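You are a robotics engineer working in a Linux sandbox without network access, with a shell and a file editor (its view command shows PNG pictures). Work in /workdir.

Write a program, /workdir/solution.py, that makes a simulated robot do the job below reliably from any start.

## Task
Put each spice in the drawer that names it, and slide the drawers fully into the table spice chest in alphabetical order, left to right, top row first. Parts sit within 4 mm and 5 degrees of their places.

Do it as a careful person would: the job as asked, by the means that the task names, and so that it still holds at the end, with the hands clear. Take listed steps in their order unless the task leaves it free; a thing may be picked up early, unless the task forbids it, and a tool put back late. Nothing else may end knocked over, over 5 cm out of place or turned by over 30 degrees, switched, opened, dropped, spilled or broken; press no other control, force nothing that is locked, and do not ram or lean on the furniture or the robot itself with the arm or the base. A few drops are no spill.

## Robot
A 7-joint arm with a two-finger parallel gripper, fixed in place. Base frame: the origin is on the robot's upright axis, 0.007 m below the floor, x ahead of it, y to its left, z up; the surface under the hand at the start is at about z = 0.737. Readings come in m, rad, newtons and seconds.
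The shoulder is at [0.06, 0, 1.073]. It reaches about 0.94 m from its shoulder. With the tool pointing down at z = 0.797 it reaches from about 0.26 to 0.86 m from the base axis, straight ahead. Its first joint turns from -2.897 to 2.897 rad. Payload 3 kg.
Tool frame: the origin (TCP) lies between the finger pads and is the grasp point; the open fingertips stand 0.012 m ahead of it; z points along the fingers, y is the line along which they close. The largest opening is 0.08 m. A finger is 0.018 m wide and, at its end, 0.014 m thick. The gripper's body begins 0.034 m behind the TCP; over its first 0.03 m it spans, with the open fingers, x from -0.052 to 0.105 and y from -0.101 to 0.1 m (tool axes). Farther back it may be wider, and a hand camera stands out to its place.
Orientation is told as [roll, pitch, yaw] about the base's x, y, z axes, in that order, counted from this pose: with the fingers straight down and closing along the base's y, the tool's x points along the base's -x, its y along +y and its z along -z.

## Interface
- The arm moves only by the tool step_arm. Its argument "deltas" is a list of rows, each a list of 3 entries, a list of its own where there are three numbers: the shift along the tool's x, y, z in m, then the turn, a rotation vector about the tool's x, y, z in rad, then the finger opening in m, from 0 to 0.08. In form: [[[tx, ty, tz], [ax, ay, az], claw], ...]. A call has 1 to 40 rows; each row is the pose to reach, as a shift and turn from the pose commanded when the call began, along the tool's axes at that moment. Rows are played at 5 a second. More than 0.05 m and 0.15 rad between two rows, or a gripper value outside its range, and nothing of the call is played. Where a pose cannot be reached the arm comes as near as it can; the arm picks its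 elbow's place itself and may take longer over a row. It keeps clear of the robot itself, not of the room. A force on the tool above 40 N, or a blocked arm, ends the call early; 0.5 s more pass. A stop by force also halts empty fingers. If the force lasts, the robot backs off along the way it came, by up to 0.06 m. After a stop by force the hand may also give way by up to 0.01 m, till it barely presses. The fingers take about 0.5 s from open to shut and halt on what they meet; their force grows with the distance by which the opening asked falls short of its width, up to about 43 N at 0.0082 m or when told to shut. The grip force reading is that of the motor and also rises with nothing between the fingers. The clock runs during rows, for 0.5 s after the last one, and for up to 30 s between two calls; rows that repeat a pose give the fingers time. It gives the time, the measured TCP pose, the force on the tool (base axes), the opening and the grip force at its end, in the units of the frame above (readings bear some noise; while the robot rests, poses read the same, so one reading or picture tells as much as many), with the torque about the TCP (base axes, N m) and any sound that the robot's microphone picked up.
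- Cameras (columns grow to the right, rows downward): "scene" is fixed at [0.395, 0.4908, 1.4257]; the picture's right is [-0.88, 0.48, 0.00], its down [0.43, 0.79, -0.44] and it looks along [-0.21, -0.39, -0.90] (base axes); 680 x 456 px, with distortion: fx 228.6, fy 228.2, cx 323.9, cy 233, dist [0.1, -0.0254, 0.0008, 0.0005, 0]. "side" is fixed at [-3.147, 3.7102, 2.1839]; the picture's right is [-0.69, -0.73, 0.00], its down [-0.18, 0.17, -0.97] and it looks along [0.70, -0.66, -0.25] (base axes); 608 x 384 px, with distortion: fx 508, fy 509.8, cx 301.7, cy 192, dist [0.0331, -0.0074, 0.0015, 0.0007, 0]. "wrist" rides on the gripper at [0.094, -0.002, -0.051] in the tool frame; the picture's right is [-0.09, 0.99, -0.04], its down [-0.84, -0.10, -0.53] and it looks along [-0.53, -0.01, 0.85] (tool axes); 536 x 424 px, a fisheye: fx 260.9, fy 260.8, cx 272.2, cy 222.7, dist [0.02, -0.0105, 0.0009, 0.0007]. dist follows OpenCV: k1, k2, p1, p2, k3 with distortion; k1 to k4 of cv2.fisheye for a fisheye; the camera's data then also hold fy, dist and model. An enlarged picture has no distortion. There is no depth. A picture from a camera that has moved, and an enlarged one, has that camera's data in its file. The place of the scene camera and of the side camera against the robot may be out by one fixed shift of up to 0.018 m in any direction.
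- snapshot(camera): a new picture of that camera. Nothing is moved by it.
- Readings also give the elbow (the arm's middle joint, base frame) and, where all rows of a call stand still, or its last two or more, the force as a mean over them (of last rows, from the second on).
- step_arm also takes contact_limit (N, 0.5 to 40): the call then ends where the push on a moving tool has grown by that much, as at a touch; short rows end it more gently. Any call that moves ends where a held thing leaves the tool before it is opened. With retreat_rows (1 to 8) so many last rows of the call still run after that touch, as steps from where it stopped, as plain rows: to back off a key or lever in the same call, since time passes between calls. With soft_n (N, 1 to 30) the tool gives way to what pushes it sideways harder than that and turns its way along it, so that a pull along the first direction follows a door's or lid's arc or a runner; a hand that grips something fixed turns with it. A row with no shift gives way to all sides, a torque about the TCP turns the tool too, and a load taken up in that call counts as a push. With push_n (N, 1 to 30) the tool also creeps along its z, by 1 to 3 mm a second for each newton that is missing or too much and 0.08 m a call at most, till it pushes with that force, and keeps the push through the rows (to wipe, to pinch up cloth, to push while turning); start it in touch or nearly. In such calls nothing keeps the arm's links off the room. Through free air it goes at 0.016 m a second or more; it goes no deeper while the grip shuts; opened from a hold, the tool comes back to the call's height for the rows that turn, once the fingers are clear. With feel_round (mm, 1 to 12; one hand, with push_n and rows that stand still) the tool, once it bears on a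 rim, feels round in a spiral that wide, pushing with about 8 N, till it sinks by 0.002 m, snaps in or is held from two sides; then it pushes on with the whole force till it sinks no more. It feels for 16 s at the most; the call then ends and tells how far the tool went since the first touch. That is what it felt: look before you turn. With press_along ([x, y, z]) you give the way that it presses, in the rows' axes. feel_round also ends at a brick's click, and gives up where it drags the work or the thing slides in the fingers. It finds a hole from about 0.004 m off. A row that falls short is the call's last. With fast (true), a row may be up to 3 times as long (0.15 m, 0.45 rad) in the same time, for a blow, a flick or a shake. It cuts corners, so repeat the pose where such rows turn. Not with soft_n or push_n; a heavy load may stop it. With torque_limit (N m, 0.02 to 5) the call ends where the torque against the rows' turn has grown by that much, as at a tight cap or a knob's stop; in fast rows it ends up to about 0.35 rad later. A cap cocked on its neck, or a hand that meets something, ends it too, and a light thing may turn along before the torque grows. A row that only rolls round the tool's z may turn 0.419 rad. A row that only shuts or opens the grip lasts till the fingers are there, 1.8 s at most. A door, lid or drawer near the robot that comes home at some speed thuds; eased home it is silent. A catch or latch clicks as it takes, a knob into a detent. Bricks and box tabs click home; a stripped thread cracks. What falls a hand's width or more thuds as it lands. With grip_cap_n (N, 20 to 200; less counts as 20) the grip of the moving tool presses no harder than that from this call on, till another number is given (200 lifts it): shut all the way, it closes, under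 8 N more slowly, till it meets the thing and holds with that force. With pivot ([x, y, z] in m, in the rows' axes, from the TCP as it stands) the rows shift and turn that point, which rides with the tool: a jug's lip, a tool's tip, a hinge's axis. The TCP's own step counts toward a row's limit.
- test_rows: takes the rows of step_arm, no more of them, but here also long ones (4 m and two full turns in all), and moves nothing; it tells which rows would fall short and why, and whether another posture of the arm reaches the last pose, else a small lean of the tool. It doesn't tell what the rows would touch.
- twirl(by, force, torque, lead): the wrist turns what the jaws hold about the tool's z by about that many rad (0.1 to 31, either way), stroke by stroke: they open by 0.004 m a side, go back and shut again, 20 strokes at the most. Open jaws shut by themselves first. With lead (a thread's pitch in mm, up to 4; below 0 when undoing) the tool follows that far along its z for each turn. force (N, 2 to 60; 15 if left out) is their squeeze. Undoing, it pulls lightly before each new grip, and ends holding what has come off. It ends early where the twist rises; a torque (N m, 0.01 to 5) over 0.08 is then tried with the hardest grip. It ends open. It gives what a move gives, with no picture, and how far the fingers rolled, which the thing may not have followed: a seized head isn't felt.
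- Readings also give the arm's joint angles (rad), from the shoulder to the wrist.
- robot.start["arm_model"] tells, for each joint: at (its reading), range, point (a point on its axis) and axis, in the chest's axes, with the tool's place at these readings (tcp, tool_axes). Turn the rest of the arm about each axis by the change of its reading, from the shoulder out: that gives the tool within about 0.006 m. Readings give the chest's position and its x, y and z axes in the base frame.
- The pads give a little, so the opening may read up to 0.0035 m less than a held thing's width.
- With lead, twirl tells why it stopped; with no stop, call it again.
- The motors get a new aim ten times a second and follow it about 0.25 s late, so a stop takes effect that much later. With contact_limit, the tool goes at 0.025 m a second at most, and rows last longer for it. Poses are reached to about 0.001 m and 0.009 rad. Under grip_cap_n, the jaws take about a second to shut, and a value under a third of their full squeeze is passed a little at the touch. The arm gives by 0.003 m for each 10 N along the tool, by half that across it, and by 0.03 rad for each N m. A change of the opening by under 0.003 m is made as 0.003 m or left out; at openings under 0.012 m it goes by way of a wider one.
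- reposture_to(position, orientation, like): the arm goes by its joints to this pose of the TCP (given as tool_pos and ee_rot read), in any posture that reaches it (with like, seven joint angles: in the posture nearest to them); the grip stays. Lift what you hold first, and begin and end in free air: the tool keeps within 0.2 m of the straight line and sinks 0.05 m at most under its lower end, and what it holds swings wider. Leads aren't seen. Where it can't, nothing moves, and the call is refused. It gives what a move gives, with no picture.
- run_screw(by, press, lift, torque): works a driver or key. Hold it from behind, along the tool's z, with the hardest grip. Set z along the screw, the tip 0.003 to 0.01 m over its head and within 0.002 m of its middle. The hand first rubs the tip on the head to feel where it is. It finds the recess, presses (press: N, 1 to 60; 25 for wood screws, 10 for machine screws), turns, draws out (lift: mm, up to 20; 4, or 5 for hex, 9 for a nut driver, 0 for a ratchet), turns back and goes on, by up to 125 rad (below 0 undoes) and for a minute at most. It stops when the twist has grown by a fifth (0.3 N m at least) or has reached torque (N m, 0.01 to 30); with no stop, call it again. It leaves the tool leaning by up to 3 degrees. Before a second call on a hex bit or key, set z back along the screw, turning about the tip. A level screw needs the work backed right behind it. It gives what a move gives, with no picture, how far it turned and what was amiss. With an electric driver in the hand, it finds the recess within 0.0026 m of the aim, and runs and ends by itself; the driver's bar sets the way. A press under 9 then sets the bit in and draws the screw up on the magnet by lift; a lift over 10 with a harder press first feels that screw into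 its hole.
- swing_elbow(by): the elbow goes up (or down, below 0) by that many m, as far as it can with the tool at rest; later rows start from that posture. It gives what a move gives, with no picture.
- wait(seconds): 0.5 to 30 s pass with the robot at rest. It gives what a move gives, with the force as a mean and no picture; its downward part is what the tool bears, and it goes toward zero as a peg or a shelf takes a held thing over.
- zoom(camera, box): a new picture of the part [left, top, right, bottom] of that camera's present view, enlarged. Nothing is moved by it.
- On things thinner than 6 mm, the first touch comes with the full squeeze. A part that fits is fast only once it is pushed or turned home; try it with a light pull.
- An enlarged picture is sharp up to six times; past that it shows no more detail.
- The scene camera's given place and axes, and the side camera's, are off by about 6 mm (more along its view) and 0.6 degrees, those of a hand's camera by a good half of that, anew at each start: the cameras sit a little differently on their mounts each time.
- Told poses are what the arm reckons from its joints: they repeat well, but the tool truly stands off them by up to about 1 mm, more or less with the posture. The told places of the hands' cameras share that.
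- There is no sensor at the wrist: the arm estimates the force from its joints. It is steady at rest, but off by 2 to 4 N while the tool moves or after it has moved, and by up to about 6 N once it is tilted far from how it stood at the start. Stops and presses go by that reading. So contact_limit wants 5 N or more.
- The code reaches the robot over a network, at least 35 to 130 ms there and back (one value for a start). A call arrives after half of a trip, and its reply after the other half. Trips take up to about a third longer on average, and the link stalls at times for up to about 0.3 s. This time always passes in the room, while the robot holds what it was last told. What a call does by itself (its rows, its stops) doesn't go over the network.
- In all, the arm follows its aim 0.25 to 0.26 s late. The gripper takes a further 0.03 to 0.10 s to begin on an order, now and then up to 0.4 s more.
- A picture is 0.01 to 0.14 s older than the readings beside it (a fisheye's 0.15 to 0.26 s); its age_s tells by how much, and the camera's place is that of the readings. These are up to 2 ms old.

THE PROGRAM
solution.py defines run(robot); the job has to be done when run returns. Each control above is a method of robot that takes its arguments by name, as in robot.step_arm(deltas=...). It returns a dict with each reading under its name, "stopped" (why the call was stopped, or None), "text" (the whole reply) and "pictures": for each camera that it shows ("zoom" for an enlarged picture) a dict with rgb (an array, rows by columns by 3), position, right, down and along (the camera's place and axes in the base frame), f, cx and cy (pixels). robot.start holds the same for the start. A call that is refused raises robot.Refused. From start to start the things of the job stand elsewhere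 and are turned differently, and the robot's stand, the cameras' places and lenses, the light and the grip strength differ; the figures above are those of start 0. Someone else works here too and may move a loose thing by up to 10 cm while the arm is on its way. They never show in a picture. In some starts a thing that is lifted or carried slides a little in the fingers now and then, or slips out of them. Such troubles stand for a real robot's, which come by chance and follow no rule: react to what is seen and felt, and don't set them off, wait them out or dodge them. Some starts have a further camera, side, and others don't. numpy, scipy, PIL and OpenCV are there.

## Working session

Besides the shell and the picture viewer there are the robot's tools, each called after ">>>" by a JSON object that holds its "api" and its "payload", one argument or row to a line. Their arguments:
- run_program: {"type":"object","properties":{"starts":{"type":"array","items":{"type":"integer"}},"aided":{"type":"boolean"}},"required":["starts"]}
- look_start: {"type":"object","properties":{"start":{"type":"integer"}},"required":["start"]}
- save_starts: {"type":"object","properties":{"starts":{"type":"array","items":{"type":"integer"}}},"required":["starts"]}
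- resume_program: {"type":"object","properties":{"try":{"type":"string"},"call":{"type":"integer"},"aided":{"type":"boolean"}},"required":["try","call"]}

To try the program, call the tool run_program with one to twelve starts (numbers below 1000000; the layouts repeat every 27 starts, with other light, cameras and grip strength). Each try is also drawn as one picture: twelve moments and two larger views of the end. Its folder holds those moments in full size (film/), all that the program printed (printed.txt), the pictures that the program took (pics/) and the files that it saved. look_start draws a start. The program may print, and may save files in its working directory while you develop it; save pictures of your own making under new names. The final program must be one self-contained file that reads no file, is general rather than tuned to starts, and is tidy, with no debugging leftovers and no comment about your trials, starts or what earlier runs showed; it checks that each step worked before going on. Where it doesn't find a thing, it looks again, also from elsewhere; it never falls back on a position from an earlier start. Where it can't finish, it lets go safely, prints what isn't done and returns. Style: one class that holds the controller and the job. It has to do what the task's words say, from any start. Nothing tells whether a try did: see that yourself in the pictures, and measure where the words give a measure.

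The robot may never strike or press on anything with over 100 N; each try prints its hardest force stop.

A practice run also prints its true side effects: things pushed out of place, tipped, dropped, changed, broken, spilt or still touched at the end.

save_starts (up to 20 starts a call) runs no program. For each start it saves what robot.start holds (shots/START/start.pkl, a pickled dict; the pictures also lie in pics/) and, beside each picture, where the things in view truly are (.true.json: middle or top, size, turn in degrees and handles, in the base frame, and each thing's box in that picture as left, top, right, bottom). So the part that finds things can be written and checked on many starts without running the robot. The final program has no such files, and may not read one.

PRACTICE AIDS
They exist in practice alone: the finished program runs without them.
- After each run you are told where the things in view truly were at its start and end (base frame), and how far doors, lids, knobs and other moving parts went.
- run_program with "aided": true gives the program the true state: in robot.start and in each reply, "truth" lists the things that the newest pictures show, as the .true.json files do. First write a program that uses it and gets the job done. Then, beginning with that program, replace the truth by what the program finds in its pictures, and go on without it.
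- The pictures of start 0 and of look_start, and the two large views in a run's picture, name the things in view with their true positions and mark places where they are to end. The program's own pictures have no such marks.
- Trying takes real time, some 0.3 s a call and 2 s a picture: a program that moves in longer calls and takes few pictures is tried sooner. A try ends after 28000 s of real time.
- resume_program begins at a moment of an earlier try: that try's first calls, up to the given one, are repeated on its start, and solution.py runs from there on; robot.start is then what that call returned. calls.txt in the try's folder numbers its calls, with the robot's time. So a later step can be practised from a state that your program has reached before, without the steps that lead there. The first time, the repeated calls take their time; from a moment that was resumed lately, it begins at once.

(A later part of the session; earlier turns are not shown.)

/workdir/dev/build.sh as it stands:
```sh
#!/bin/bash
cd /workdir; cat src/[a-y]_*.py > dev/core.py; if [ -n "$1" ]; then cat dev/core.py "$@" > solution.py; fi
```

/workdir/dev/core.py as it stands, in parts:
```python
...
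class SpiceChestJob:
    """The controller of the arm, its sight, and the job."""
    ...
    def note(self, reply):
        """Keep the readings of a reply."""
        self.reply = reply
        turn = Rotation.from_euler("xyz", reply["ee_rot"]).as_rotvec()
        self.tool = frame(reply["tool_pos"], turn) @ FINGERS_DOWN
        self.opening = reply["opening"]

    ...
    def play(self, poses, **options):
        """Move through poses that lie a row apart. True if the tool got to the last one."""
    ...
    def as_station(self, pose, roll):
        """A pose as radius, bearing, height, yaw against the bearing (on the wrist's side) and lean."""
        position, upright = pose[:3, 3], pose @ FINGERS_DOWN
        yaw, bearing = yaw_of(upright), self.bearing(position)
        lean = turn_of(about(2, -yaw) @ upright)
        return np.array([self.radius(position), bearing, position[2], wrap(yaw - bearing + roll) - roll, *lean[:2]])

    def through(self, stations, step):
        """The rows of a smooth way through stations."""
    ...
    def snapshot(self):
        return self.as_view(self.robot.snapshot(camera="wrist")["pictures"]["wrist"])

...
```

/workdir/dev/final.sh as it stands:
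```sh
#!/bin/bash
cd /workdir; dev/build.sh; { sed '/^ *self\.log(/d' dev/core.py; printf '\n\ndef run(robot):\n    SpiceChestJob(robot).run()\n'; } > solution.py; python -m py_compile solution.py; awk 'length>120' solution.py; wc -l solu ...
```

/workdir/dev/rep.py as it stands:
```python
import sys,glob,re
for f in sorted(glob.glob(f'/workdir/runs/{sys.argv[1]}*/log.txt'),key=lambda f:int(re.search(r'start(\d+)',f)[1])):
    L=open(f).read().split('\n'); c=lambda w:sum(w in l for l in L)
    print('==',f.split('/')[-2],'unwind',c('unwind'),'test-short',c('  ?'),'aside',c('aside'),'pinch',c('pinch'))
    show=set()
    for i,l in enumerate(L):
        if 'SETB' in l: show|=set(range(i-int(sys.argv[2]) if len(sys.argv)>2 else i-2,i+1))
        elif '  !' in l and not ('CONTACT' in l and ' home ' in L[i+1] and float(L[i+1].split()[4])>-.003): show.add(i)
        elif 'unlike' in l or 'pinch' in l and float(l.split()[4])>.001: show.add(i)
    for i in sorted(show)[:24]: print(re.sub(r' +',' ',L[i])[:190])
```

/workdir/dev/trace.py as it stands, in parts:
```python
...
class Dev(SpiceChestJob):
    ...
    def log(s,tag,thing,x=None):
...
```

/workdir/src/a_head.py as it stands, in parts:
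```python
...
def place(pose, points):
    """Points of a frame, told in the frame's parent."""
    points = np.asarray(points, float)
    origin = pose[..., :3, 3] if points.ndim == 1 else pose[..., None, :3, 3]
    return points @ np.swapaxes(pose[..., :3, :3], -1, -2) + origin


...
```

>>> {"api": "run_program", "payload": {
  "starts": [85,92,50,56,94,95,96],
  "aided": true
}}

```text
start 85: the program ran to its end; ended at 921 s after 566 calls; force stops 0; side effects: none; picture: runs/047_start85/film.png
truly, at the start (base frame, m): chilli spice drawer middle [0.569, 0.369, 0.739], turned 73.0 degrees; cinnamon spice drawer middle [0.516, 0.0, 0.739], turned 153.0 degrees; cinnamon bundle middle [0.683, -0.403, 0.732], turned 83.0 degrees; garlic spice drawer middle [0.524, -0.118, 0.739], turned 71.0 degrees; small garlic bulb middle [0.798, -0.048, 0.735], turned 129.0 degrees; ginger spice drawer middle [0.388, -0.39, 0.739], turned 169.0 degrees; ginger root middle [0.679, 0.381, 0.73], turned 145.0 degrees; nutmeg spice drawer middle [0.644, -0.196, 0.739], turned -137.0 degrees; turmeric spice drawer middle [0.589, 0.193, 0.739], turned 103.0 degrees; turmeric finger middle [0.721, -0.193, 0.739], turned -118.0 degrees; table spice chest middle [0.708, -0.008, 0.783], turned -88.0 degrees
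truly, at the end (base frame, m): chilli spice drawer middle [0.697, 0.048, 0.814], turned -88.0 degrees; cinnamon spice drawer middle [0.699, -0.008, 0.814], turned -88.0 degrees; garlic spice drawer middle [0.7, -0.063, 0.814], turned -89.0 degrees; ginger spice drawer middle [0.697, 0.047, 0.771], turned -88.0 degrees; nutmeg spice drawer middle [0.699, -0.008, 0.771], turned -88.0 degrees; turmeric spice drawer middle [0.7, -0.063, 0.771], turned -88.0 degrees; table spice chest middle [0.709, -0.008, 0.783], turned -88.0 degrees
cpu 88 MB 305

start 92: the program ran to its end; ended at 866 s after 527 calls; force stops 0; side effects: none; picture: runs/047_start92/film.png
truly, at the start (base frame, m): chilli spice drawer middle [0.367, 0.285, 0.744], turned -81.0 degrees; dried chilli middle [0.618, 0.516, 0.744], turned -6.0 degrees; cinnamon spice drawer middle [0.491, -0.21, 0.744], turned -155.0 degrees; cinnamon bundle middle [0.832, 0.141, 0.735], turned -78.0 degrees; garlic spice drawer middle [0.62, 0.084, 0.744], turned -34.0 degrees; small garlic bulb middle [0.571, 0.216, 0.74], turned 149.0 degrees; ginger spice drawer middle [0.574, -0.06, 0.744], turned 51.0 degrees; ginger root middle [0.768, 0.422, 0.735], turned -28.0 degrees; nutmeg spice drawer middle [0.429, 0.671, 0.744], turned -121.0 degrees; large nutmeg middle [0.61, 0.666, 0.737], turned -148.0 degrees; turmeric spice drawer middle [0.422, 0.56, 0.744], turned -108.0 degrees; turmeric finger middle [0.68, -0.15, 0.735], turned -121.0 degrees
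truly, at the end (base frame, m): chilli spice drawer middle [0.658, 0.323, 0.82], turned -70.0 degrees; cinnamon spice drawer middle [0.678, 0.27, 0.82], turned -70.0 degrees; garlic spice drawer middle [0.698, 0.217, 0.82], turned -70.0 degrees; ginger spice drawer middle [0.659, 0.322, 0.777], turned -70.0 degrees; nutmeg spice drawer middle [0.678, 0.269, 0.777], turned -70.0 degrees; turmeric spice drawer middle [0.698, 0.217, 0.777], turned -70.0 degrees; table spice chest middle [0.688, 0.273, 0.789], turned -70.0 degrees
cpu 81 MB 309

start 50: the program ran to its end; ended at 971 s after 594 calls; force stops 0; side effects: none; picture: runs/047_start50/film.png
truly, at the start (base frame, m): chilli spice drawer middle [0.57, 0.263, 0.75], turned 78.0 degrees; dried chilli middle [0.708, 0.208, 0.749], turned 140.0 degrees; cinnamon spice drawer middle [0.569, -0.304, 0.75], turned -122.0 degrees; cinnamon bundle middle [0.609, -0.085, 0.742], turned -173.0 degrees; garlic spice drawer middle [0.487, 0.126, 0.75], turned 147.0 degrees; small garlic bulb middle [0.474, -0.206, 0.746], turned -21.0 degrees; ginger spice drawer middle [0.653, -0.519, 0.75], turned -52.0 degrees; ginger root middle [0.863, 0.011, 0.74], turned 17.0 degrees; nutmeg spice drawer middle [0.612, 0.431, 0.75], turned -113.0 degrees; large nutmeg middle [0.555, -0.031, 0.742], turned 136.0 degrees; turmeric spice drawer middle [0.591, -0.196, 0.75], turned 96.0 degrees; turmeric finger middle [0.555, -0.115, 0.74], turned 52.0 degrees; table spice chest middle [0.71, -0.027, 0.796], turned -90.0 degrees
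truly, at the end (base frame, m): chilli spice drawer middle [0.699, 0.032, 0.828], turned -90.0 degrees; cinnamon spice drawer middle [0.699, -0.027, 0.828], turned -90.0 degrees; garlic spice drawer middle [0.699, -0.086, 0.828], turned -90.0 degrees; ginger spice drawer middle [0.699, 0.031, 0.784], turned -90.0 degrees; nutmeg spice drawer middle [0.699, -0.028, 0.784], turned -90.0 degrees; turmeric spice drawer middle [0.699, -0.086, 0.784], turned -90.0 degrees; table spice chest middle [0.71, -0.027, 0.796], turned -90.0 degrees
cpu 91 MB 298

start 56: the program ran to its end; ended at 857 s after 540 calls; force stops 0; side effects: none; picture: runs/047_start56/film.png
truly, at the start (base frame, m): chilli spice drawer middle [0.791, 0.395, 0.75], turned -160.0 degrees; dried chilli middle [0.8, 0.202, 0.751], turned -158.0 degrees; cinnamon spice drawer middle [0.439, -0.316, 0.75], turned -164.0 degrees; cinnamon bundle middle [0.711, -0.339, 0.753], turned -171.0 degrees; garlic spice drawer middle [0.535, 0.252, 0.75], turned -168.0 degrees; small garlic bulb middle [0.804, -0.218, 0.746], turned -178.0 degrees; ginger spice drawer middle [0.539, -0.176, 0.75], turned -94.0 degrees; ginger root middle [0.517, 0.084, 0.741], turned 97.0 degrees; nutmeg spice drawer middle [0.533, 0.0, 0.75], turned 142.0 degrees; large nutmeg middle [0.603, 0.399, 0.743], turned -141.0 degrees; turmeric spice drawer middle [0.543, -0.491, 0.75], turned 162.0 degrees; turmeric finger middle [0.569, -0.117, 0.74], turned -131.0 degrees; table spice chest middle [0.725, -0.073, 0.795], turned -44.0 degrees; beech spice board middle [0.682, -0.31, 0.738], turned -87.0 degrees
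truly, at the end (base frame, m): chilli spice drawer middle [0.676, -0.041, 0.827], turned -44.0 degrees; cinnamon spice drawer middle [0.718, -0.081, 0.827], turned -44.0 degrees; garlic spice drawer middle [0.759, -0.12, 0.827], turned -44.0 degrees; ginger spice drawer middle [0.675, -0.041, 0.784], turned -44.0 degrees; nutmeg spice drawer middle [0.717, -0.08, 0.784], turned -44.0 degrees; turmeric spice drawer middle [0.758, -0.119, 0.784], turned -44.0 degrees; table spice chest middle [0.725, -0.073, 0.795], turned -44.0 degrees
Setback (fill, chilli): it slipped out of the fingers
cpu 87 MB 293

start 94: the program ran to its end; ended at 894 s after 567 calls; force stops 0; side effects: none; picture: runs/047_start94/film.png
truly, at the start (base frame, m): chilli spice drawer middle [0.508, -0.276, 0.745], turned -23.0 degrees; dried chilli middle [0.764, 0.382, 0.746], turned 131.0 degrees; cinnamon spice drawer middle [0.553, 0.539, 0.745], turned -110.0 degrees; cinnamon bundle middle [0.797, 0.021, 0.736], turned 67.0 degrees; garlic spice drawer middle [0.564, 0.025, 0.745], turned -162.0 degrees; small garlic bulb middle [0.648, -0.29, 0.741], turned -128.0 degrees; ginger spice drawer middle [0.484, 0.135, 0.745], turned -125.0 degrees; ginger root middle [0.597, 0.319, 0.736], turned -58.0 degrees; nutmeg spice drawer middle [0.558, 0.451, 0.745], turned -139.0 degrees; large nutmeg middle [0.49, 0.209, 0.737], turned -66.0 degrees; turmeric spice drawer middle [0.458, -0.051, 0.745], turned -48.0 degrees; turmeric finger middle [0.612, 0.094, 0.735], turned 167.0 degrees; table spice chest middle [0.697, 0.151, 0.787], turned -45.0 degrees
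truly, at the end (base frame, m): chilli spice drawer middle [0.651, 0.184, 0.818], turned -46.0 degrees; cinnamon spice drawer middle [0.69, 0.144, 0.818], turned -46.0 degrees; garlic spice drawer middle [0.729, 0.105, 0.818], turned -46.0 degrees; ginger spice drawer middle [0.652, 0.183, 0.776], turned -46.0 degrees; nutmeg spice drawer middle [0.69, 0.145, 0.776], turned -46.0 degrees; turmeric spice drawer middle [0.728, 0.105, 0.776], turned -46.0 degrees; table spice chest middle [0.697, 0.152, 0.787], turned -46.0 degrees
cpu 98 MB 302

start 95: the program ran to its end; ended at 838 s after 555 calls; force stops 0; side effects: none; picture: runs/047_start95/film.png
truly, at the start (base frame, m): chilli spice drawer middle [0.488, -0.154, 0.751], turned -95.0 degrees; dried chilli middle [0.738, 0.333, 0.75], turned -174.0 degrees; cinnamon spice drawer middle [0.571, -0.063, 0.751], turned -150.0 degrees; cinnamon bundle middle [0.516, -0.253, 0.743], turned 147.0 degrees; garlic spice drawer middle [0.74, 0.531, 0.751], turned -99.0 degrees; small garlic bulb middle [0.46, 0.047, 0.746], turned -132.0 degrees; ginger spice drawer middle [0.704, -0.35, 0.751], turned 157.0 degrees; ginger root middle [0.744, 0.257, 0.751], turned 58.0 degrees; nutmeg spice drawer middle [0.582, 0.256, 0.751], turned 83.0 degrees; large nutmeg middle [0.553, 0.178, 0.743], turned -13.0 degrees; turmeric spice drawer middle [0.4, 0.311, 0.751], turned -56.0 degrees; turmeric finger middle [0.777, -0.169, 0.741], turned -104.0 degrees; beech spice board middle [0.695, -0.165, 0.739], turned 80.0 degrees
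truly, at the end (base frame, m): chilli spice drawer middle [0.723, 0.142, 0.824], turned -127.0 degrees; cinnamon spice drawer middle [0.689, 0.099, 0.824], turned -127.0 degrees; garlic spice drawer middle [0.655, 0.055, 0.824], turned -127.0 degrees; ginger spice drawer middle [0.722, 0.142, 0.782], turned -127.0 degrees; nutmeg spice drawer middle [0.689, 0.099, 0.782], turned -127.0 degrees; turmeric spice drawer middle [0.656, 0.055, 0.782], turned -127.0 degrees; table spice chest middle [0.697, 0.092, 0.793], turned -127.0 degrees
cpu 98 MB 288

start 96: the program ran to its end; ended at 885 s after 557 calls; force stops 0; side effects: none; picture: runs/047_start96/film.png
truly, at the start (base frame, m): chilli spice drawer middle [0.422, 0.326, 0.74], turned 129.0 degrees; dried chilli middle [0.803, 0.284, 0.739], turned 165.0 degrees; cinnamon spice drawer middle [0.508, -0.095, 0.74], turned 174.0 degrees; cinnamon bundle middle [0.895, -0.167, 0.742], turned 119.0 degrees; garlic spice drawer middle [0.573, -0.266, 0.74], turned -77.0 degrees; small garlic bulb middle [0.896, -0.095, 0.736], turned 45.0 degrees; ginger spice drawer middle [0.406, -0.283, 0.74], turned -87.0 degrees; ginger root middle [0.572, 0.143, 0.73], turned 21.0 degrees; nutmeg spice drawer middle [0.638, 0.118, 0.74], turned -23.0 degrees; large nutmeg middle [0.517, 0.037, 0.732], turned -6.0 degrees; turmeric spice drawer middle [0.633, 0.248, 0.74], turned -35.0 degrees; turmeric finger middle [0.586, -0.057, 0.73], turned -94.0 degrees
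truly, at the end (base frame, m): chilli spice drawer middle [0.761, 0.058, 0.816], turned -124.0 degrees; cinnamon spice drawer middle [0.73, 0.011, 0.816], turned -124.0 degrees; garlic spice drawer middle [0.697, -0.038, 0.816], turned -124.0 degrees; ginger spice drawer middle [0.761, 0.058, 0.773], turned -124.0 degrees; nutmeg spice drawer middle [0.729, 0.01, 0.773], turned -124.0 degrees; turmeric spice drawer middle [0.698, -0.037, 0.773], turned -124.0 degrees; table spice chest middle [0.738, 0.004, 0.785], turned -124.0 degrees
cpu 77 MB 296
```

```bash
cd /workdir && python dev/rep.py 047 5; grep -A12 SETBACK runs/047_start56/log.txt | cut -c1-170; for f in runs/047*/log.txt; do echo $f $(grep -c " home " $f) $(grep " align " $f | awk '{print $4}' | sort -n | head -1) $(grep slots $f | tail -1 | cut -d'{' -f2 | cut -d'}' -f1); done; grep -h "grip chilli  " runs/04[0147]*/log.txt | cut -c1-100 | head -40
```

```text
== 047_start50 unwind 8 test-short 0 aside 2 pinch 2
== 047_start56 unwind 0 test-short 0 aside 2 pinch 0
90 spice turmeric 0.9221 err[-1. 0.6 -0.2] yaw179.9 tilt0.0/0 age0 
93 aside chilli D cost2.1+2.5 lean0.30 q7 0.1 r0.83 w4 out0 err[-0.3 0.4 -0.3] yaw-0.2 tilt0.0/0 age0 
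97 hover chilli D 0.691 err[ 0.2 0.8 -0.3] yaw-0.4 tilt0.0/0 age0 
100 grip chilli D [0.0031, 0.0039, 0.0, 29.1] err[ 1.2 0.4 -0.3] yaw0.6 tilt0.0/0 age0 
103 ! step_arm stopped in row 14: the held thing left the tool 0.0 [] [-1.2 -2.1 -0.3] [ 0.21 1.01 0.59 1.49 -0.36 0.64 -0.92]
103 SETBACK it slipped out of the fingers 
== 047_start85 unwind 10 test-short 0 aside 1 pinch 0
270 unlike [ 0.82 -0.03 -0.65 2.33 -0.01 0.89 0.37] [0.991, -0.028, -0.822, 2.323, -0.023, 0.899, 0.377]
505 unlike [-0.31 -0.02 0.2 2.3 -1.05 0.54 -1.96] [-0.51, -0.026, 0.396, 2.3, -1.049, 0.539, -1.962]
== 047_start92 unwind 8 test-short 0 aside 0 pinch 0
== 047_start94 unwind 5 test-short 0 aside 2 pinch 2
== 047_start95 unwind 1 test-short 0 aside 2 pinch 0
== 047_start96 unwind 3 test-short 0 aside 2 pinch 2
245 ! step_arm stopped in row 9: CONTACT 0.0031 [] [ 0.4 -1.9 -0.7] [ 0.56 0.55 -0.04 2.27 0.07 0.33 1.11]
103 SETBACK it slipped out of the fingers 
108 fill chilli  cost0.9+1.8 lean0.00 q7 -1.7 r0.77 w18 out0 err[ 0.1 -3.9 -0.2] yaw-0.1 tilt0.0/4 age0 
112 hover chilli  0.8203 err[-0.1 -3.3  1.5] yaw0.5 tilt1.5/4 age0 
115 grip chilli  [0.0149, 0.0178, 0.0, 18.3] err[-0.1 -3.3  1.5] yaw0.5 tilt1.5/4 age0 
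120 refit chilli D 0.1577 err[-17.4 -35.4  -0.3] yaw20.7 tilt0.0/0 age0 
141 release chilli  None err[ 0.4 -3.9  1.5] yaw-0.2 tilt1.3/4 age0 
146 inside None  [0.7916, 2.5744, 0.0081] err[ 0.5 -3.8  0.7] yaw0.2 tilt0.0/4 age0 
150 fill cinnamon  cost1.5+1.8 lean0.00 q7 0.9 r0.73 w21 out0 err[-0.1 -0.9 -1.1] yaw179.7 tilt0.0/0 age0 
154 hover cinnamon  0.9069 err[ 0.  -0.1  1.4] yaw179.7 tilt5.4/0 age0 
157 grip cinnamon  [0.019, 0.0207, 0.0164, 14.1] err[-1.   0.   1.4] yaw179.7 tilt5.4/0 age0 
162 refit cinnamon D 0.9498 err[ 0.6  0.7 -0.3] yaw-0.1 tilt0.0/0 age0 
164 release cinnamon  None err[-0.7  0.   2. ] yaw179.7 tilt5.1/0 age0 
169 inside None  [0.8917, 1.2083, 0.0035] err[-0.1  0.1 -1.2] yaw179.5 tilt0.0/0 age0 
runs/047_start50/log.txt 6 0.6758 'chi': (-0.0), 'cin': (0.0), 'gar': (-0.2), 'gin': (0.1), 'nut': (0.1), 'tur': (0.4)
runs/047_start56/log.txt 6 0.7934 'chi': (-0.1), 'cin': (-0.1), 'gar': (-0.1), 'gin': (-0.1), 'nut': (-0.1), 'tur': (0.1)
runs/047_start85/log.txt 6 0.716 'chi': (-0.1), 'cin': (-0.2), 'gar': (-0.3), 'gin': (-0.2), 'nut': (-0.0), 'tur': (0.6)
runs/047_start92/log.txt 6 0.7231 'chi': (0.1), 'cin': (-0.1), 'gar': (-0.2), 'gin': (-0.2), 'nut': (0.1), 'tur': (-0.2)
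runs/047_start94/log.txt 6 0.7519 'chi': (0.0), 'cin': (-0.0), 'gar': (-0.1), 'gin': (-0.1), 'nut': (0.1), 'tur': (0.3)
runs/047_start95/log.txt 6 0.7133 'chi': (-0.1), 'cin': (-0.0), 'gar': (0.1), 'gin': (-0.1), 'nut': (0.1), 'tur': (0.4)
runs/047_start96/log.txt 6 0.6636 'chi': (0.0), 'cin': (0.2), 'gar': (0.1), 'gin': (0.1), 'nut': (0.2), 'tur': (0.5)
102 grip chilli  [0.015, 0.0176, 0.0, 19.4] err[ 0.8 -3.6  4.5] yaw-1.0 tilt3.5/9 age0 
123 grip chilli  [0.0143, 0.0168, 0.0, 20.1] err[ 0.1 -3.6  2.2] yaw-1.2 tilt4.5/4 age0 
104 grip chilli  [0.0142, 0.0169, 0.0, 20.1] err[ 0.5 -3.7  3.9] yaw0.4 tilt4.6/9 age0 
119 grip chilli  [0.0149, 0.0176, 0.0, 20.6] err[ 0.  -4.3  2.9] yaw-2.3 tilt4.8/9 age0 
105 grip chilli  [0.0149, 0.0176, 0.0, 18.1] err[-0.2 -2.9  2.5] yaw1.4 tilt5.9/4 age0 
101 grip chilli  [0.0148, 0.0173, 0.0, 16.1] err[-0.6 -3.7  1.4] yaw-1.0 tilt1.6/4 age0 
102 grip chilli  [0.0152, 0.018, 0.0, 22.2] err[ 0.  -4.6  1.6] yaw-0.9 tilt6.4/4 age0 
101 grip chilli  [0.0149, 0.0176, 0.0, 20.2] err[ 0.3 -5.1  2.8] yaw-0.9 tilt6.2/9 age0 
105 grip chilli  [0.0148, 0.0172, 0.0, 16.8] err[-0.3 -3.9  2.8] yaw-0.9 tilt5.0/9 age0 
101 grip chilli  [0.0142, 0.017, 0.0, 21.0] err[-1.2 -5.8  2.5] yaw0.3 tilt1.4/9 age0 
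101 grip chilli  [0.0151, 0.0178, 0.0, 17.4] err[-0.1 -3.5  2.8] yaw-0.2 tilt3.9/4 age0 
108 grip chilli  [0.0153, 0.018, 0.0, 17.7] err[-0.1 -4.5  3.2] yaw-0.3 tilt4.5/9 age0 
101 grip chilli  [0.0145, 0.0173, 0.0, 20.0] err[ 0.4 -3.5  2.4] yaw0.5 tilt1.7/4 age0 
105 grip chilli  [0.0148, 0.0174, 0.0, 18.8] err[-0.6 -4.3  1.7] yaw-1.1 tilt1.2/9 age0 
107 grip chilli  [0.0146, 0.0173, 0.0, 16.7] err[ 0.3 -3.2  3. ] yaw-0.3 tilt3.6/9 age0 
127 grip chilli  [0.015, 0.0178, 0.0, 16.8] err[-0.9 -5.2  2.6] yaw0.2 tilt1.0/4 age0 
105 grip chilli  [0.0144, 0.0171, 0.0, 19.3] err[ 0.5 -4.3  2.1] yaw-1.0 tilt8.7/9 age0 
101 grip chilli  [0.0149, 0.0174, 0.0, 18.7] err[ 0.2 -3.4  2.9] yaw-0.0 tilt3.4/4 age0 
105 grip chilli  [0.0148, 0.0176, 0.0, 21.2] err[-0.5 -5.2  2. ] yaw1.7 tilt2.3/9 age0 
108 grip chilli  [0.0152, 0.018, 0.0, 20.6] err[-0.  -3.1  3.6] yaw-0.3 tilt3.4/9 age0 
115 grip chilli  [0.0149, 0.0178, 0.0, 18.3] err[-0.1 -3.3  1.5] yaw0.5 tilt1.5/4 age0 
105 grip chilli  [0.0144, 0.0171, 0.0, 18.7] err[-0.5 -4.5  0.5] yaw-3.2 tilt1.9/4 age0 
105 grip chilli  [0.0146, 0.0175, 0.0, 20.9] err[ 0.4 -4.6  1.4] yaw2.2 tilt3.2/9 age0 
105 grip chilli  [0.0143, 0.0169, 0.0, 20.6] err[ 0.4 -3.7  2.7] yaw-0.5 tilt2.5/4 age0 
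101 grip chilli  [0.0143, 0.017, 0.0, 21.7] err[ 0.4 -3.3  3.2] yaw-0.4 tilt3.8/9 age0 
105 grip chilli  [0.0149, 0.0176, 0.0, 17.4] err[-0.2 -4.   3. ] yaw1.4 tilt5.7/9 age0 
```

```bash
cd /workdir && python - <<'E'
import re,glob,collections
C=collections.defaultdict(lambda:[0,[]])
for f in sorted(glob.glob('runs/0[2-4]*/log.txt')):
    kind=None
    for l in open(f):
        m=re.match(r'\d+ grip (\w+) (D?) ?\[([\d.]+), ([\d.]+)',l)
        if m:
            kind=('wall' if float(m[4])<.01 else 'across') if m[2] else m[1]; C[kind][0]+=1
        if 'SETBACK' in l and 'slipped' in l: C[kind][1].append(f[5:8]+':'+f.split('start')[1].split('/')[0])
for k,v in C.items(): print(k,v[0],len(v[1]),v[1])
E
grep -B2 -A3 pinch runs/047_start{50,94,96}/log.txt | cut -c10-150
```

```text
chilli 78 8 ['029:40', '029:41', '029:46', '029:48', '029:48', '029:48', '029:48', '029:48']
across 456 8 ['023:38', '040:68', '040:69', '040:72', '041:74', '041:74', '044:85', '044:91']
cinnamon 76 0 []
garlic 67 1 ['029:47']
ginger 72 2 ['029:45', '029:45']
nutmeg 66 0 []
turmeric 67 1 ['029:45']
wall 6 1 ['047:56']
start50/log.txt-185 release ginger  None err[ 0.8  0.3 -0.5] yaw0.3 tilt5.4/0 age0 
start50/log.txt-190 inside None  [0.4262, 1.6813, 0.01] err[1.6 0.9 0.4] yaw0.7 tilt0.0/0 age0 
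start50/log.txt:194 pinch ginger D 0.0 err[-0.4 -0.7  0.2] yaw-0.4 tilt0.0/0 age0 
start50/log.txt:200 pinch ginger D 0.0 err[-0.4 -0.7  0.2] yaw-0.4 tilt0.0/0 age0 
start50/log.txt-206 fill nutmeg  cost0.7+0.6 lean0.00 q7 -0.6 r0.49 w21 out0 err[1.3 0.7 0.8] yaw-0.2 tilt0.0/0 age0 
start50/log.txt-210 hover nutmeg  0.7807 err[1.  0.8 0.3] yaw-1.1 tilt5.7/0 age0 
start50/log.txt-213 grip nutmeg  [0.0192, 0.021, 0.0, 19.8] err[1.  0.8 0.3] yaw-1.1 tilt5.7/0 age0 

start94/log.txt-271 release turmeric  None err[-0.4  1.3 -0.7] yaw0.5 tilt3.6/1 age0 
start94/log.txt-276 inside None  [0.4829, 1.7817, 0.0088] err[1.4 1.2 0.4] yaw179.4 tilt0.0/0 age0 
start94/log.txt:280 pinch turmeric D 0.0 err[-0.2  0.2  0. ] yaw0.4 tilt0.0/0 age0 
start94/log.txt:286 pinch turmeric D 0.0 err[-0.2  0.2  0. ] yaw0.4 tilt0.0/0 age0 
start94/log.txt-295 refit None  0.7711 err[-0.2  1.3  0.4] yaw-0.5 tilt0.0/0 age0 
start94/log.txt-295 align None  0.8591 err[-0.2  1.3  0.4] yaw-0.5 tilt0.0/0 age0 
start94/log.txt-295 align None  0.8684 err[-0.2  1.3  0.4] yaw-0.5 tilt0.0/0 age0 

start96/log.txt-213 release ginger  None err[0.5 2.8 0.9] yaw0.4 tilt5.9/0 age0 
start96/log.txt-218 inside None  [0.4843, 1.8367, 0.0095] err[1.9 1.9 0.8] yaw-3.6 tilt0.0/0 age0 
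start96/log.txt:222 pinch ginger D 0.0 err[-0.4  0.6  0.5] yaw-0.3 tilt0.0/0 age0 
start96/log.txt:228 pinch ginger D 0.0 err[-0.4  0.6  0.5] yaw-0.3 tilt0.0/0 age0 
start96/log.txt-233 aside nutmeg D cost1.9+2.8 lean0.00 q7 0.7 r0.62 w4 out0 err[0.2 0.1 0.5] yaw0.5 tilt0.0/0 age0 
start96/log.txt-237 hover nutmeg D 0.6877 err[0.1 1.  0.5] yaw0.5 tilt0.0/0 age0 
start96/log.txt-240 grip nutmeg D [0.0031, 0.0038, 0.0, 27.2] err[ 0.1  1.  -0.5] yaw-0.5 tilt0.0/2 age0 
```

```bash
cd /workdir && python - <<'E'
for r in ('037_start56','042_start83','044_start83','047_start56'):
    L=[l.split() for l in open(f'runs/{r}/calls.txt')]
    s=''.join({'step_arm':'s','zoom':'Z','test_rows':'t','snapshot':'N','reposture_to':'r'}[l[3]] for l in L)
    i=s.index('ZN'); print(r,i+1,s[i:i+30],[round(float(b[1])-float(a[1]),1) for a,b in zip(L[i+5:i+16],L[i+6:])])
E
cat runs/037_start56/printed.txt; grep -h -A3 "w[46] out" runs/0[2-4]*/log.txt | cut -c1-130
cat > solution.py <<'E'
def run(robot):
    print(robot.start['text'][:700])
    for k in range(3):
        r=robot.snapshot(camera='wrist')
        print([(t['centre'],t['yaw'],t['tilt']) for t in r['truth'] if t['name']=='chilli spice drawer'])
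        r=robot.wait(seconds=1); print(r['opening'],r['gripper_force'])
E
```

```text
037_start56 106 ZNtsZsssstsZtsZtsNtsNtsZtsZtss [2.4, 2.0, 1.8, 0.5, 5.2, 0.1, 0.4, 2.6, 0.1, 0.3, 2.2]
042_start83 116 ZNtstZsssststZtsZtsNtsNtsZtsZt [2.5, 2.4, 2.8, 1.8, 0.8, 5.2, 0.1, 0.1, 0.5, 2.6, 0.1]
044_start83 119 ZNtstZsssststZsssstsZtsZNtstZs [2.2, 2.4, 2.8, 1.8, 0.5, 6.4, 0.1, 0.1, 1.2, 2.3, 1.4]
047_start56 107 ZNtstZsssststZtsZtsNtsNtsZtsZt [2.4, 3.6, 2.0, 1.8, 0.6, 4.8, 0.1, 0.1, 0.5, 3.0, 0.1]
Setback (fill, chilli): it slipped out of the fingers
Setback (fill, nutmeg): it slipped out of the fingers
Setback (insert, cinnamon): it slipped out of the fingers
Setback (insert, nutmeg): it slipped out of the fingers
93 aside chilli D cost2.1+2.5 lean0.30 q7 0.1 r0.83 w4 out0 err[-0.7  0.7  0.8] yaw-0.4 tilt0.0/0 age0 
96 hover chilli D 0.7628 err[-0.1  0.8  0.8] yaw-0.5 tilt0.0/0 age0 
99 grip chilli D [0.003, 0.0039] err[0.9 0.4 0.8] yaw0.5 tilt0.0/0 age0 
109 fill chilli  cost0.9+1.8 lean0.00 q7 -1.7 r0.77 w18 out0 err[-0.5 -3.8  0.9] yaw-0.1 tilt0.0/4 age0 
--
238 aside nutmeg D cost1.9+2.7 lean0.00 q7 0.7 r0.62 w4 out0 err[ 0.1 -0.1  0.2] yaw0.5 tilt0.0/0 age0 
241 hover nutmeg D 0.6571 err[-0.2  0.5  0.2] yaw0.5 tilt0.0/0 age0 
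244 grip nutmeg D [0.0031, 0.0038] err[-1.2  0.1  0.2] yaw-0.5 tilt0.0/0 age0 
254 fill nutmeg  cost0.6+0.5 lean0.00 q7 -1.4 r0.46 w20 out0 err[-0.3 -0.4  0.9] yaw0.2 tilt0.0/0 age0 
--
467 aside nutmeg D cost1.9+2.9 lean0.00 q7 0.7 r0.62 w4 out0 err[-0.4  0.5 -0.1] yaw0.4 tilt0.0/0 age0 
471 hover nutmeg D 0.7709 err[ 0.3  0.5 -0.1] yaw0.4 tilt0.0/0 age0 
474 grip nutmeg D [0.0033, 0.0038, 0.0, 35.0] err[ 0.3  0.5 -0.1] yaw0.4 tilt0.0/0 age0 
480   ! step_arm stopped in row 9: CONTACT 0.003 [] [2.4 0.2 0.1] [ 1.02  0.72 -0.02  1.9   0.02  0.53  1.56]
--
102 aside chilli D cost2.1+2.5 lean0.30 q7 0.1 r0.83 w4 out0 err[-0.3 -1.7  1.1] yaw-0.3 tilt0.0/0 age0 
106 hover chilli D 0.7752 err[ 0.1 -1.5  1.1] yaw-0.4 tilt0.0/0 age0 
109 grip chilli D [0.003, 0.0039, 0.0, 44.5] err[ 0.1 -1.5  1.1] yaw-0.4 tilt0.0/0 age0 
120 fill chilli  cost0.9+1.8 lean0.00 q7 -1.7 r0.77 w18 out0 err[-0.8 -5.2  1.2] yaw0.4 tilt0.0/4 age0 
--
93 aside chilli D cost2.1+2.5 lean0.30 q7 0.1 r0.83 w4 out0 err[-0.3  0.4 -0.3] yaw-0.2 tilt0.0/0 age0 
97 hover chilli D 0.691 err[ 0.2  0.8 -0.3] yaw-0.4 tilt0.0/0 age0 
100 grip chilli D [0.0031, 0.0039, 0.0, 29.1] err[ 1.2  0.4 -0.3] yaw0.6 tilt0.0/0 age0 
103   ! step_arm stopped in row 14: the held thing left the tool 0.0 [] [-1.2 -2.1 -0.3] [ 0.21  1.01  0.59  1.49 -0.36  0.64 -0.9
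--
233 aside nutmeg D cost1.9+2.8 lean0.00 q7 0.7 r0.62 w4 out0 err[0.2 0.1 0.5] yaw0.5 tilt0.0/0 age0 
237 hover nutmeg D 0.6877 err[0.1 1.  0.5] yaw0.5 tilt0.0/0 age0 
240 grip nutmeg D [0.0031, 0.0038, 0.0, 27.2] err[ 0.1  1.  -0.5] yaw-0.5 tilt0.0/2 age0 
245   ! step_arm stopped in row 9: CONTACT 0.0031 [] [ 0.4 -1.9 -0.7] [ 0.56  0.55 -0.04  2.27  0.07  0.33  1.11]
```

>>> {"api": "resume_program", "payload": {
  "try": "047_start56",
  "call": 101,
  "aided": true
}}

```text
start 56: the program ran to its end; ended at 144 s after 6 calls; force stops 0; side effects: sc drawer chilli is still touched; picture: runs/048_start56/film.png
truly, at the start (base frame, m): chilli spice drawer middle [0.791, 0.395, 0.75], turned -160.0 degrees; dried chilli middle [0.8, 0.202, 0.751], turned -158.0 degrees; cinnamon spice drawer middle [0.439, -0.316, 0.75], turned -164.0 degrees; cinnamon bundle middle [0.711, -0.339, 0.753], turned -171.0 degrees; garlic spice drawer middle [0.535, 0.252, 0.75], turned -168.0 degrees; small garlic bulb middle [0.804, -0.218, 0.746], turned -178.0 degrees; ginger spice drawer middle [0.539, -0.176, 0.75], turned -94.0 degrees; ginger root middle [0.517, 0.084, 0.741], turned 97.0 degrees; nutmeg spice drawer middle [0.533, 0.0, 0.75], turned 142.0 degrees; large nutmeg middle [0.603, 0.399, 0.743], turned -141.0 degrees; turmeric spice drawer middle [0.543, -0.491, 0.75], turned 162.0 degrees; turmeric finger middle [0.569, -0.117, 0.74], turned -131.0 degrees; table spice chest middle [0.725, -0.073, 0.795], turned -44.0 degrees; beech spice board middle [0.682, -0.31, 0.738], turned -87.0 degrees
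truly, at the end (base frame, m): chilli spice drawer middle [0.791, 0.394, 0.78], turned -161.0 degrees; dried chilli middle [0.8, 0.202, 0.751], turned -158.0 degrees; cinnamon spice drawer middle [0.439, -0.316, 0.75], turned -164.0 degrees; cinnamon bundle middle [0.711, -0.339, 0.753], turned -171.0 degrees; garlic spice drawer middle [0.535, 0.252, 0.75], turned -168.0 degrees; small garlic bulb middle [0.804, -0.218, 0.746], turned -178.0 degrees; ginger spice drawer middle [0.539, -0.176, 0.75], turned -94.0 degrees; ginger root middle [0.517, 0.084, 0.741], turned 97.0 degrees; nutmeg spice drawer middle [0.533, 0.0, 0.75], turned 142.0 degrees; large nutmeg middle [0.603, 0.399, 0.743], turned -141.0 degrees; turmeric spice drawer middle [0.543, -0.491, 0.75], turned 162.0 degrees; turmeric finger middle [0.569, -0.117, 0.74], turned -131.0 degrees; oak spice board middle [0.793, 0.195, 0.738], turned -77.0 degrees; table spice chest middle [0.725, -0.073, 0.795], turned -44.0 degrees
time: 138.4
tool_pos: [0.8067, 0.349, 0.7934]
ee_rot: [-0.002, -0.302, 0.339]
contact_force: [0.2, -0.1, -0.4]
torque: [0.07, -0.01, -0.04]
opening: 0.0031
gripper_force: 28.6
joint angles: [0.396, 1.147, 0.07, 1.066, -0.15, 0.635, 0.185]
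elbow: [0.355, 0.1299, 1.128]
joints allow a turn about the tool's z of: [2.094, -4.014]
chest position: [-0.0, -0.0001, 1.073]
chest axes: [[1.0, 0.0, 0.0], [0.0, 1.0, 0.0], [0.0, 0.0, 1.0]]
[([0.791, 0.394, 0.78], -161.0, 0)]
0.0031 28.7
[([0.791, 0.394, 0.78], -161.0, 0)]
0.0031 29.1
[([0.791, 0.394, 0.78], -161.0, 0)]
0.0031 29.3
```

```bash
cd /workdir && cat > dev/probe_wall.py <<'E'
def run(robot):
    np.set_printoptions(suppress=True,precision=1)
    j=SpiceChestJob.__new__(SpiceChestJob); j.robot=robot; j.note(robot.start); j.aim=j.tool.copy(); j.claw=0.0; j.shoulder=np.array([.06,0,1.073])
    def tell(tag):
        r=robot.snapshot(camera='wrist')
        for t in r['truth']:
            if t['name']=='chilli spice drawer': print(tag,j.reply['stopped'],j.opening,j.reply['gripper_force'],place(np.linalg.inv(j.tool),t['centre'])*1000,t['tilt'])
    tell('start')
    a=j.as_station(j.aim,j.reply['joint angles'][6]); b=a+(-0.17,0.0,0.03,0.9,0,0); b[4:]=a[4:]
    for k in range(8):
        way=j.through(np.array([a,b][::1-2*(k%2)]),0.022); j.play(np.array([*way,way[-1],way[-1]])); tell(k)
        if j.opening<.001: break
E
dev/build.sh dev/probe_wall.py
```

```text
(no output)
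```

>>> {"api": "resume_program", "payload": {
  "try": "044_start83",
  "call": 110,
  "aided": true
}}

```text
start 83: the program ran to its end; ended at 176 s after 17 calls; force stops 0; side effects: sc drawer chilli is still touched; picture: runs/049_start83/film.png
truly, at the start (base frame, m): chilli spice drawer middle [0.791, 0.395, 0.75], turned -160.0 degrees; dried chilli middle [0.8, 0.202, 0.751], turned -158.0 degrees; cinnamon spice drawer middle [0.439, -0.316, 0.75], turned -164.0 degrees; cinnamon bundle middle [0.711, -0.339, 0.753], turned -171.0 degrees; garlic spice drawer middle [0.535, 0.252, 0.75], turned -168.0 degrees; small garlic bulb middle [0.804, -0.218, 0.746], turned -178.0 degrees; ginger spice drawer middle [0.539, -0.176, 0.75], turned -94.0 degrees; ginger root middle [0.517, 0.084, 0.741], turned 97.0 degrees; nutmeg spice drawer middle [0.533, 0.0, 0.75], turned 142.0 degrees; large nutmeg middle [0.603, 0.399, 0.743], turned -141.0 degrees; turmeric spice drawer middle [0.543, -0.491, 0.75], turned 162.0 degrees; turmeric finger middle [0.568, -0.117, 0.74], turned -131.0 degrees
truly, at the end (base frame, m): chilli spice drawer middle [0.791, 0.395, 0.779], turned -160.0 degrees; dried chilli middle [0.8, 0.202, 0.751], turned -158.0 degrees; cinnamon spice drawer middle [0.439, -0.316, 0.75], turned -164.0 degrees; garlic spice drawer middle [0.535, 0.252, 0.75], turned -168.0 degrees; ginger spice drawer middle [0.539, -0.176, 0.75], turned -94.0 degrees; ginger root middle [0.517, 0.084, 0.741], turned 97.0 degrees; nutmeg spice drawer middle [0.533, 0.0, 0.75], turned 142.0 degrees; large nutmeg middle [0.603, 0.399, 0.743], turned -141.0 degrees; turmeric finger middle [0.568, -0.117, 0.74], turned -131.0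 degrees; oak spice board middle [0.793, 0.195, 0.738], turned -77.0 degrees; table spice chest middle [0.725, -0.073, 0.795], turned -44.0 degrees
start None 0.003 45.0 [ 4.8 46.1 13.6] 0
0 None 0.003 44.7 [ 5.1 46.6 14.3] 0
1 None 0.003 45.0 [ 4.5 45.7 14. ] 0
2 None 0.003 44.7 [ 5.2 46.8 13.6] 0
3 None 0.003 44.8 [ 4.6 46.  14. ] 0
4 None 0.003 45.1 [ 6.  46.5 14.5] 0
5 None 0.003 45.0 [ 4.3 46.  14. ] 0
6 None 0.003 45.2 [ 5.  46.2 13.6] 1
7 None 0.003 44.7 [ 4.7 46.  14.3] 0
```

```bash
cd /workdir && dev/final.sh && cp solution.py cache/final_050.py && diff cache/final_042.py solution.py; grep -c "self.log" solution.py
```

```text
1822 solution.py
19c19
< FINGERTIP = np.array([(-9, 0, 9), (-6, 0, 12), (6, 0, 12), (9, 0, 9)]) * MM
---
> FINGERTIP = np.array([(-8.7, 0, 12), (0, 0, 12), (8.7, 0, 12)]) * MM
24a25
> OVERTRAVEL = 2 * MM
375c376
<         sections = [(12, 6, 0, 14.5), (9, 9, 0, 14.5), (1, 9, 0, 14.5), (-6, 9, 0, 14.5),
---
>         sections = [(12, 8.7, 0, 14.5), (6, 9, 0, 14.5), (0, 9, 0, 14.5), (-6, 9, 0, 14.5),
1244a1246,1252
>     def align(self, view):
>         """Correct a view's camera, whose told place errs with the arm's posture, by the chest. Gives the support."""
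>         pose = self.chest.pose
>         score = self.fit([view], self.chest, (4, 3, 2, 1.5, 1, 1), (2 * MM, 2 * MM, 2 * MM, 0, 0, 0.01))
>         view.told, self.chest.pose = pose @ np.linalg.inv(self.chest.pose) @ view.told, pose
>         return score
> 
1252c1260,1261
<             if self.refit(views, self.chest, (8, 6, 4, 3, 2, 1.5, 1, 1), ON_PLANE, 0.55):
---
>             if (self.refit(views, self.chest, (8, 6, 4, 3, 2, 1.5, 1, 1), ON_PLANE, 0.35)
>                     and np.mean([self.align(view) for view in views]) > 0.6):
1420c1429
<         poses = frame(KNOB_TIP * self.scale - MM * UP - lead) @ attitudes
---
>         poses = frame(KNOB_TIP * self.scale - 3.5 * MM * UP - lead) @ attitudes
1422c1431
<                         for distance in np.linspace(-MM, out + 0.015, 5)], axis=0)
---
>                         for distance in np.linspace(-OVERTRAVEL, out + 0.015, 5)], axis=0)
1532c1541
<         """From above, go down to a grip, shut the fingers and lift."""
---
>         """From above, go down ever more slowly to a grip, shut the fingers and lift."""
1538c1547
<         if not self.slide(grip.pose, step=0.005, contact_limit=8):
---
>         if not self.play(raised(grip.pose, 0.035 * np.linspace(1, 0, 15) ** 2), contact_limit=8):
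1781c1790
<         outs = np.linspace(out + 0.012, -MM, int(out / (2.5 * MM)) + 7)
---
>         outs = np.linspace(out + 0.012, -OVERTRAVEL, int(out / (2.5 * MM)) + 7)
0
```

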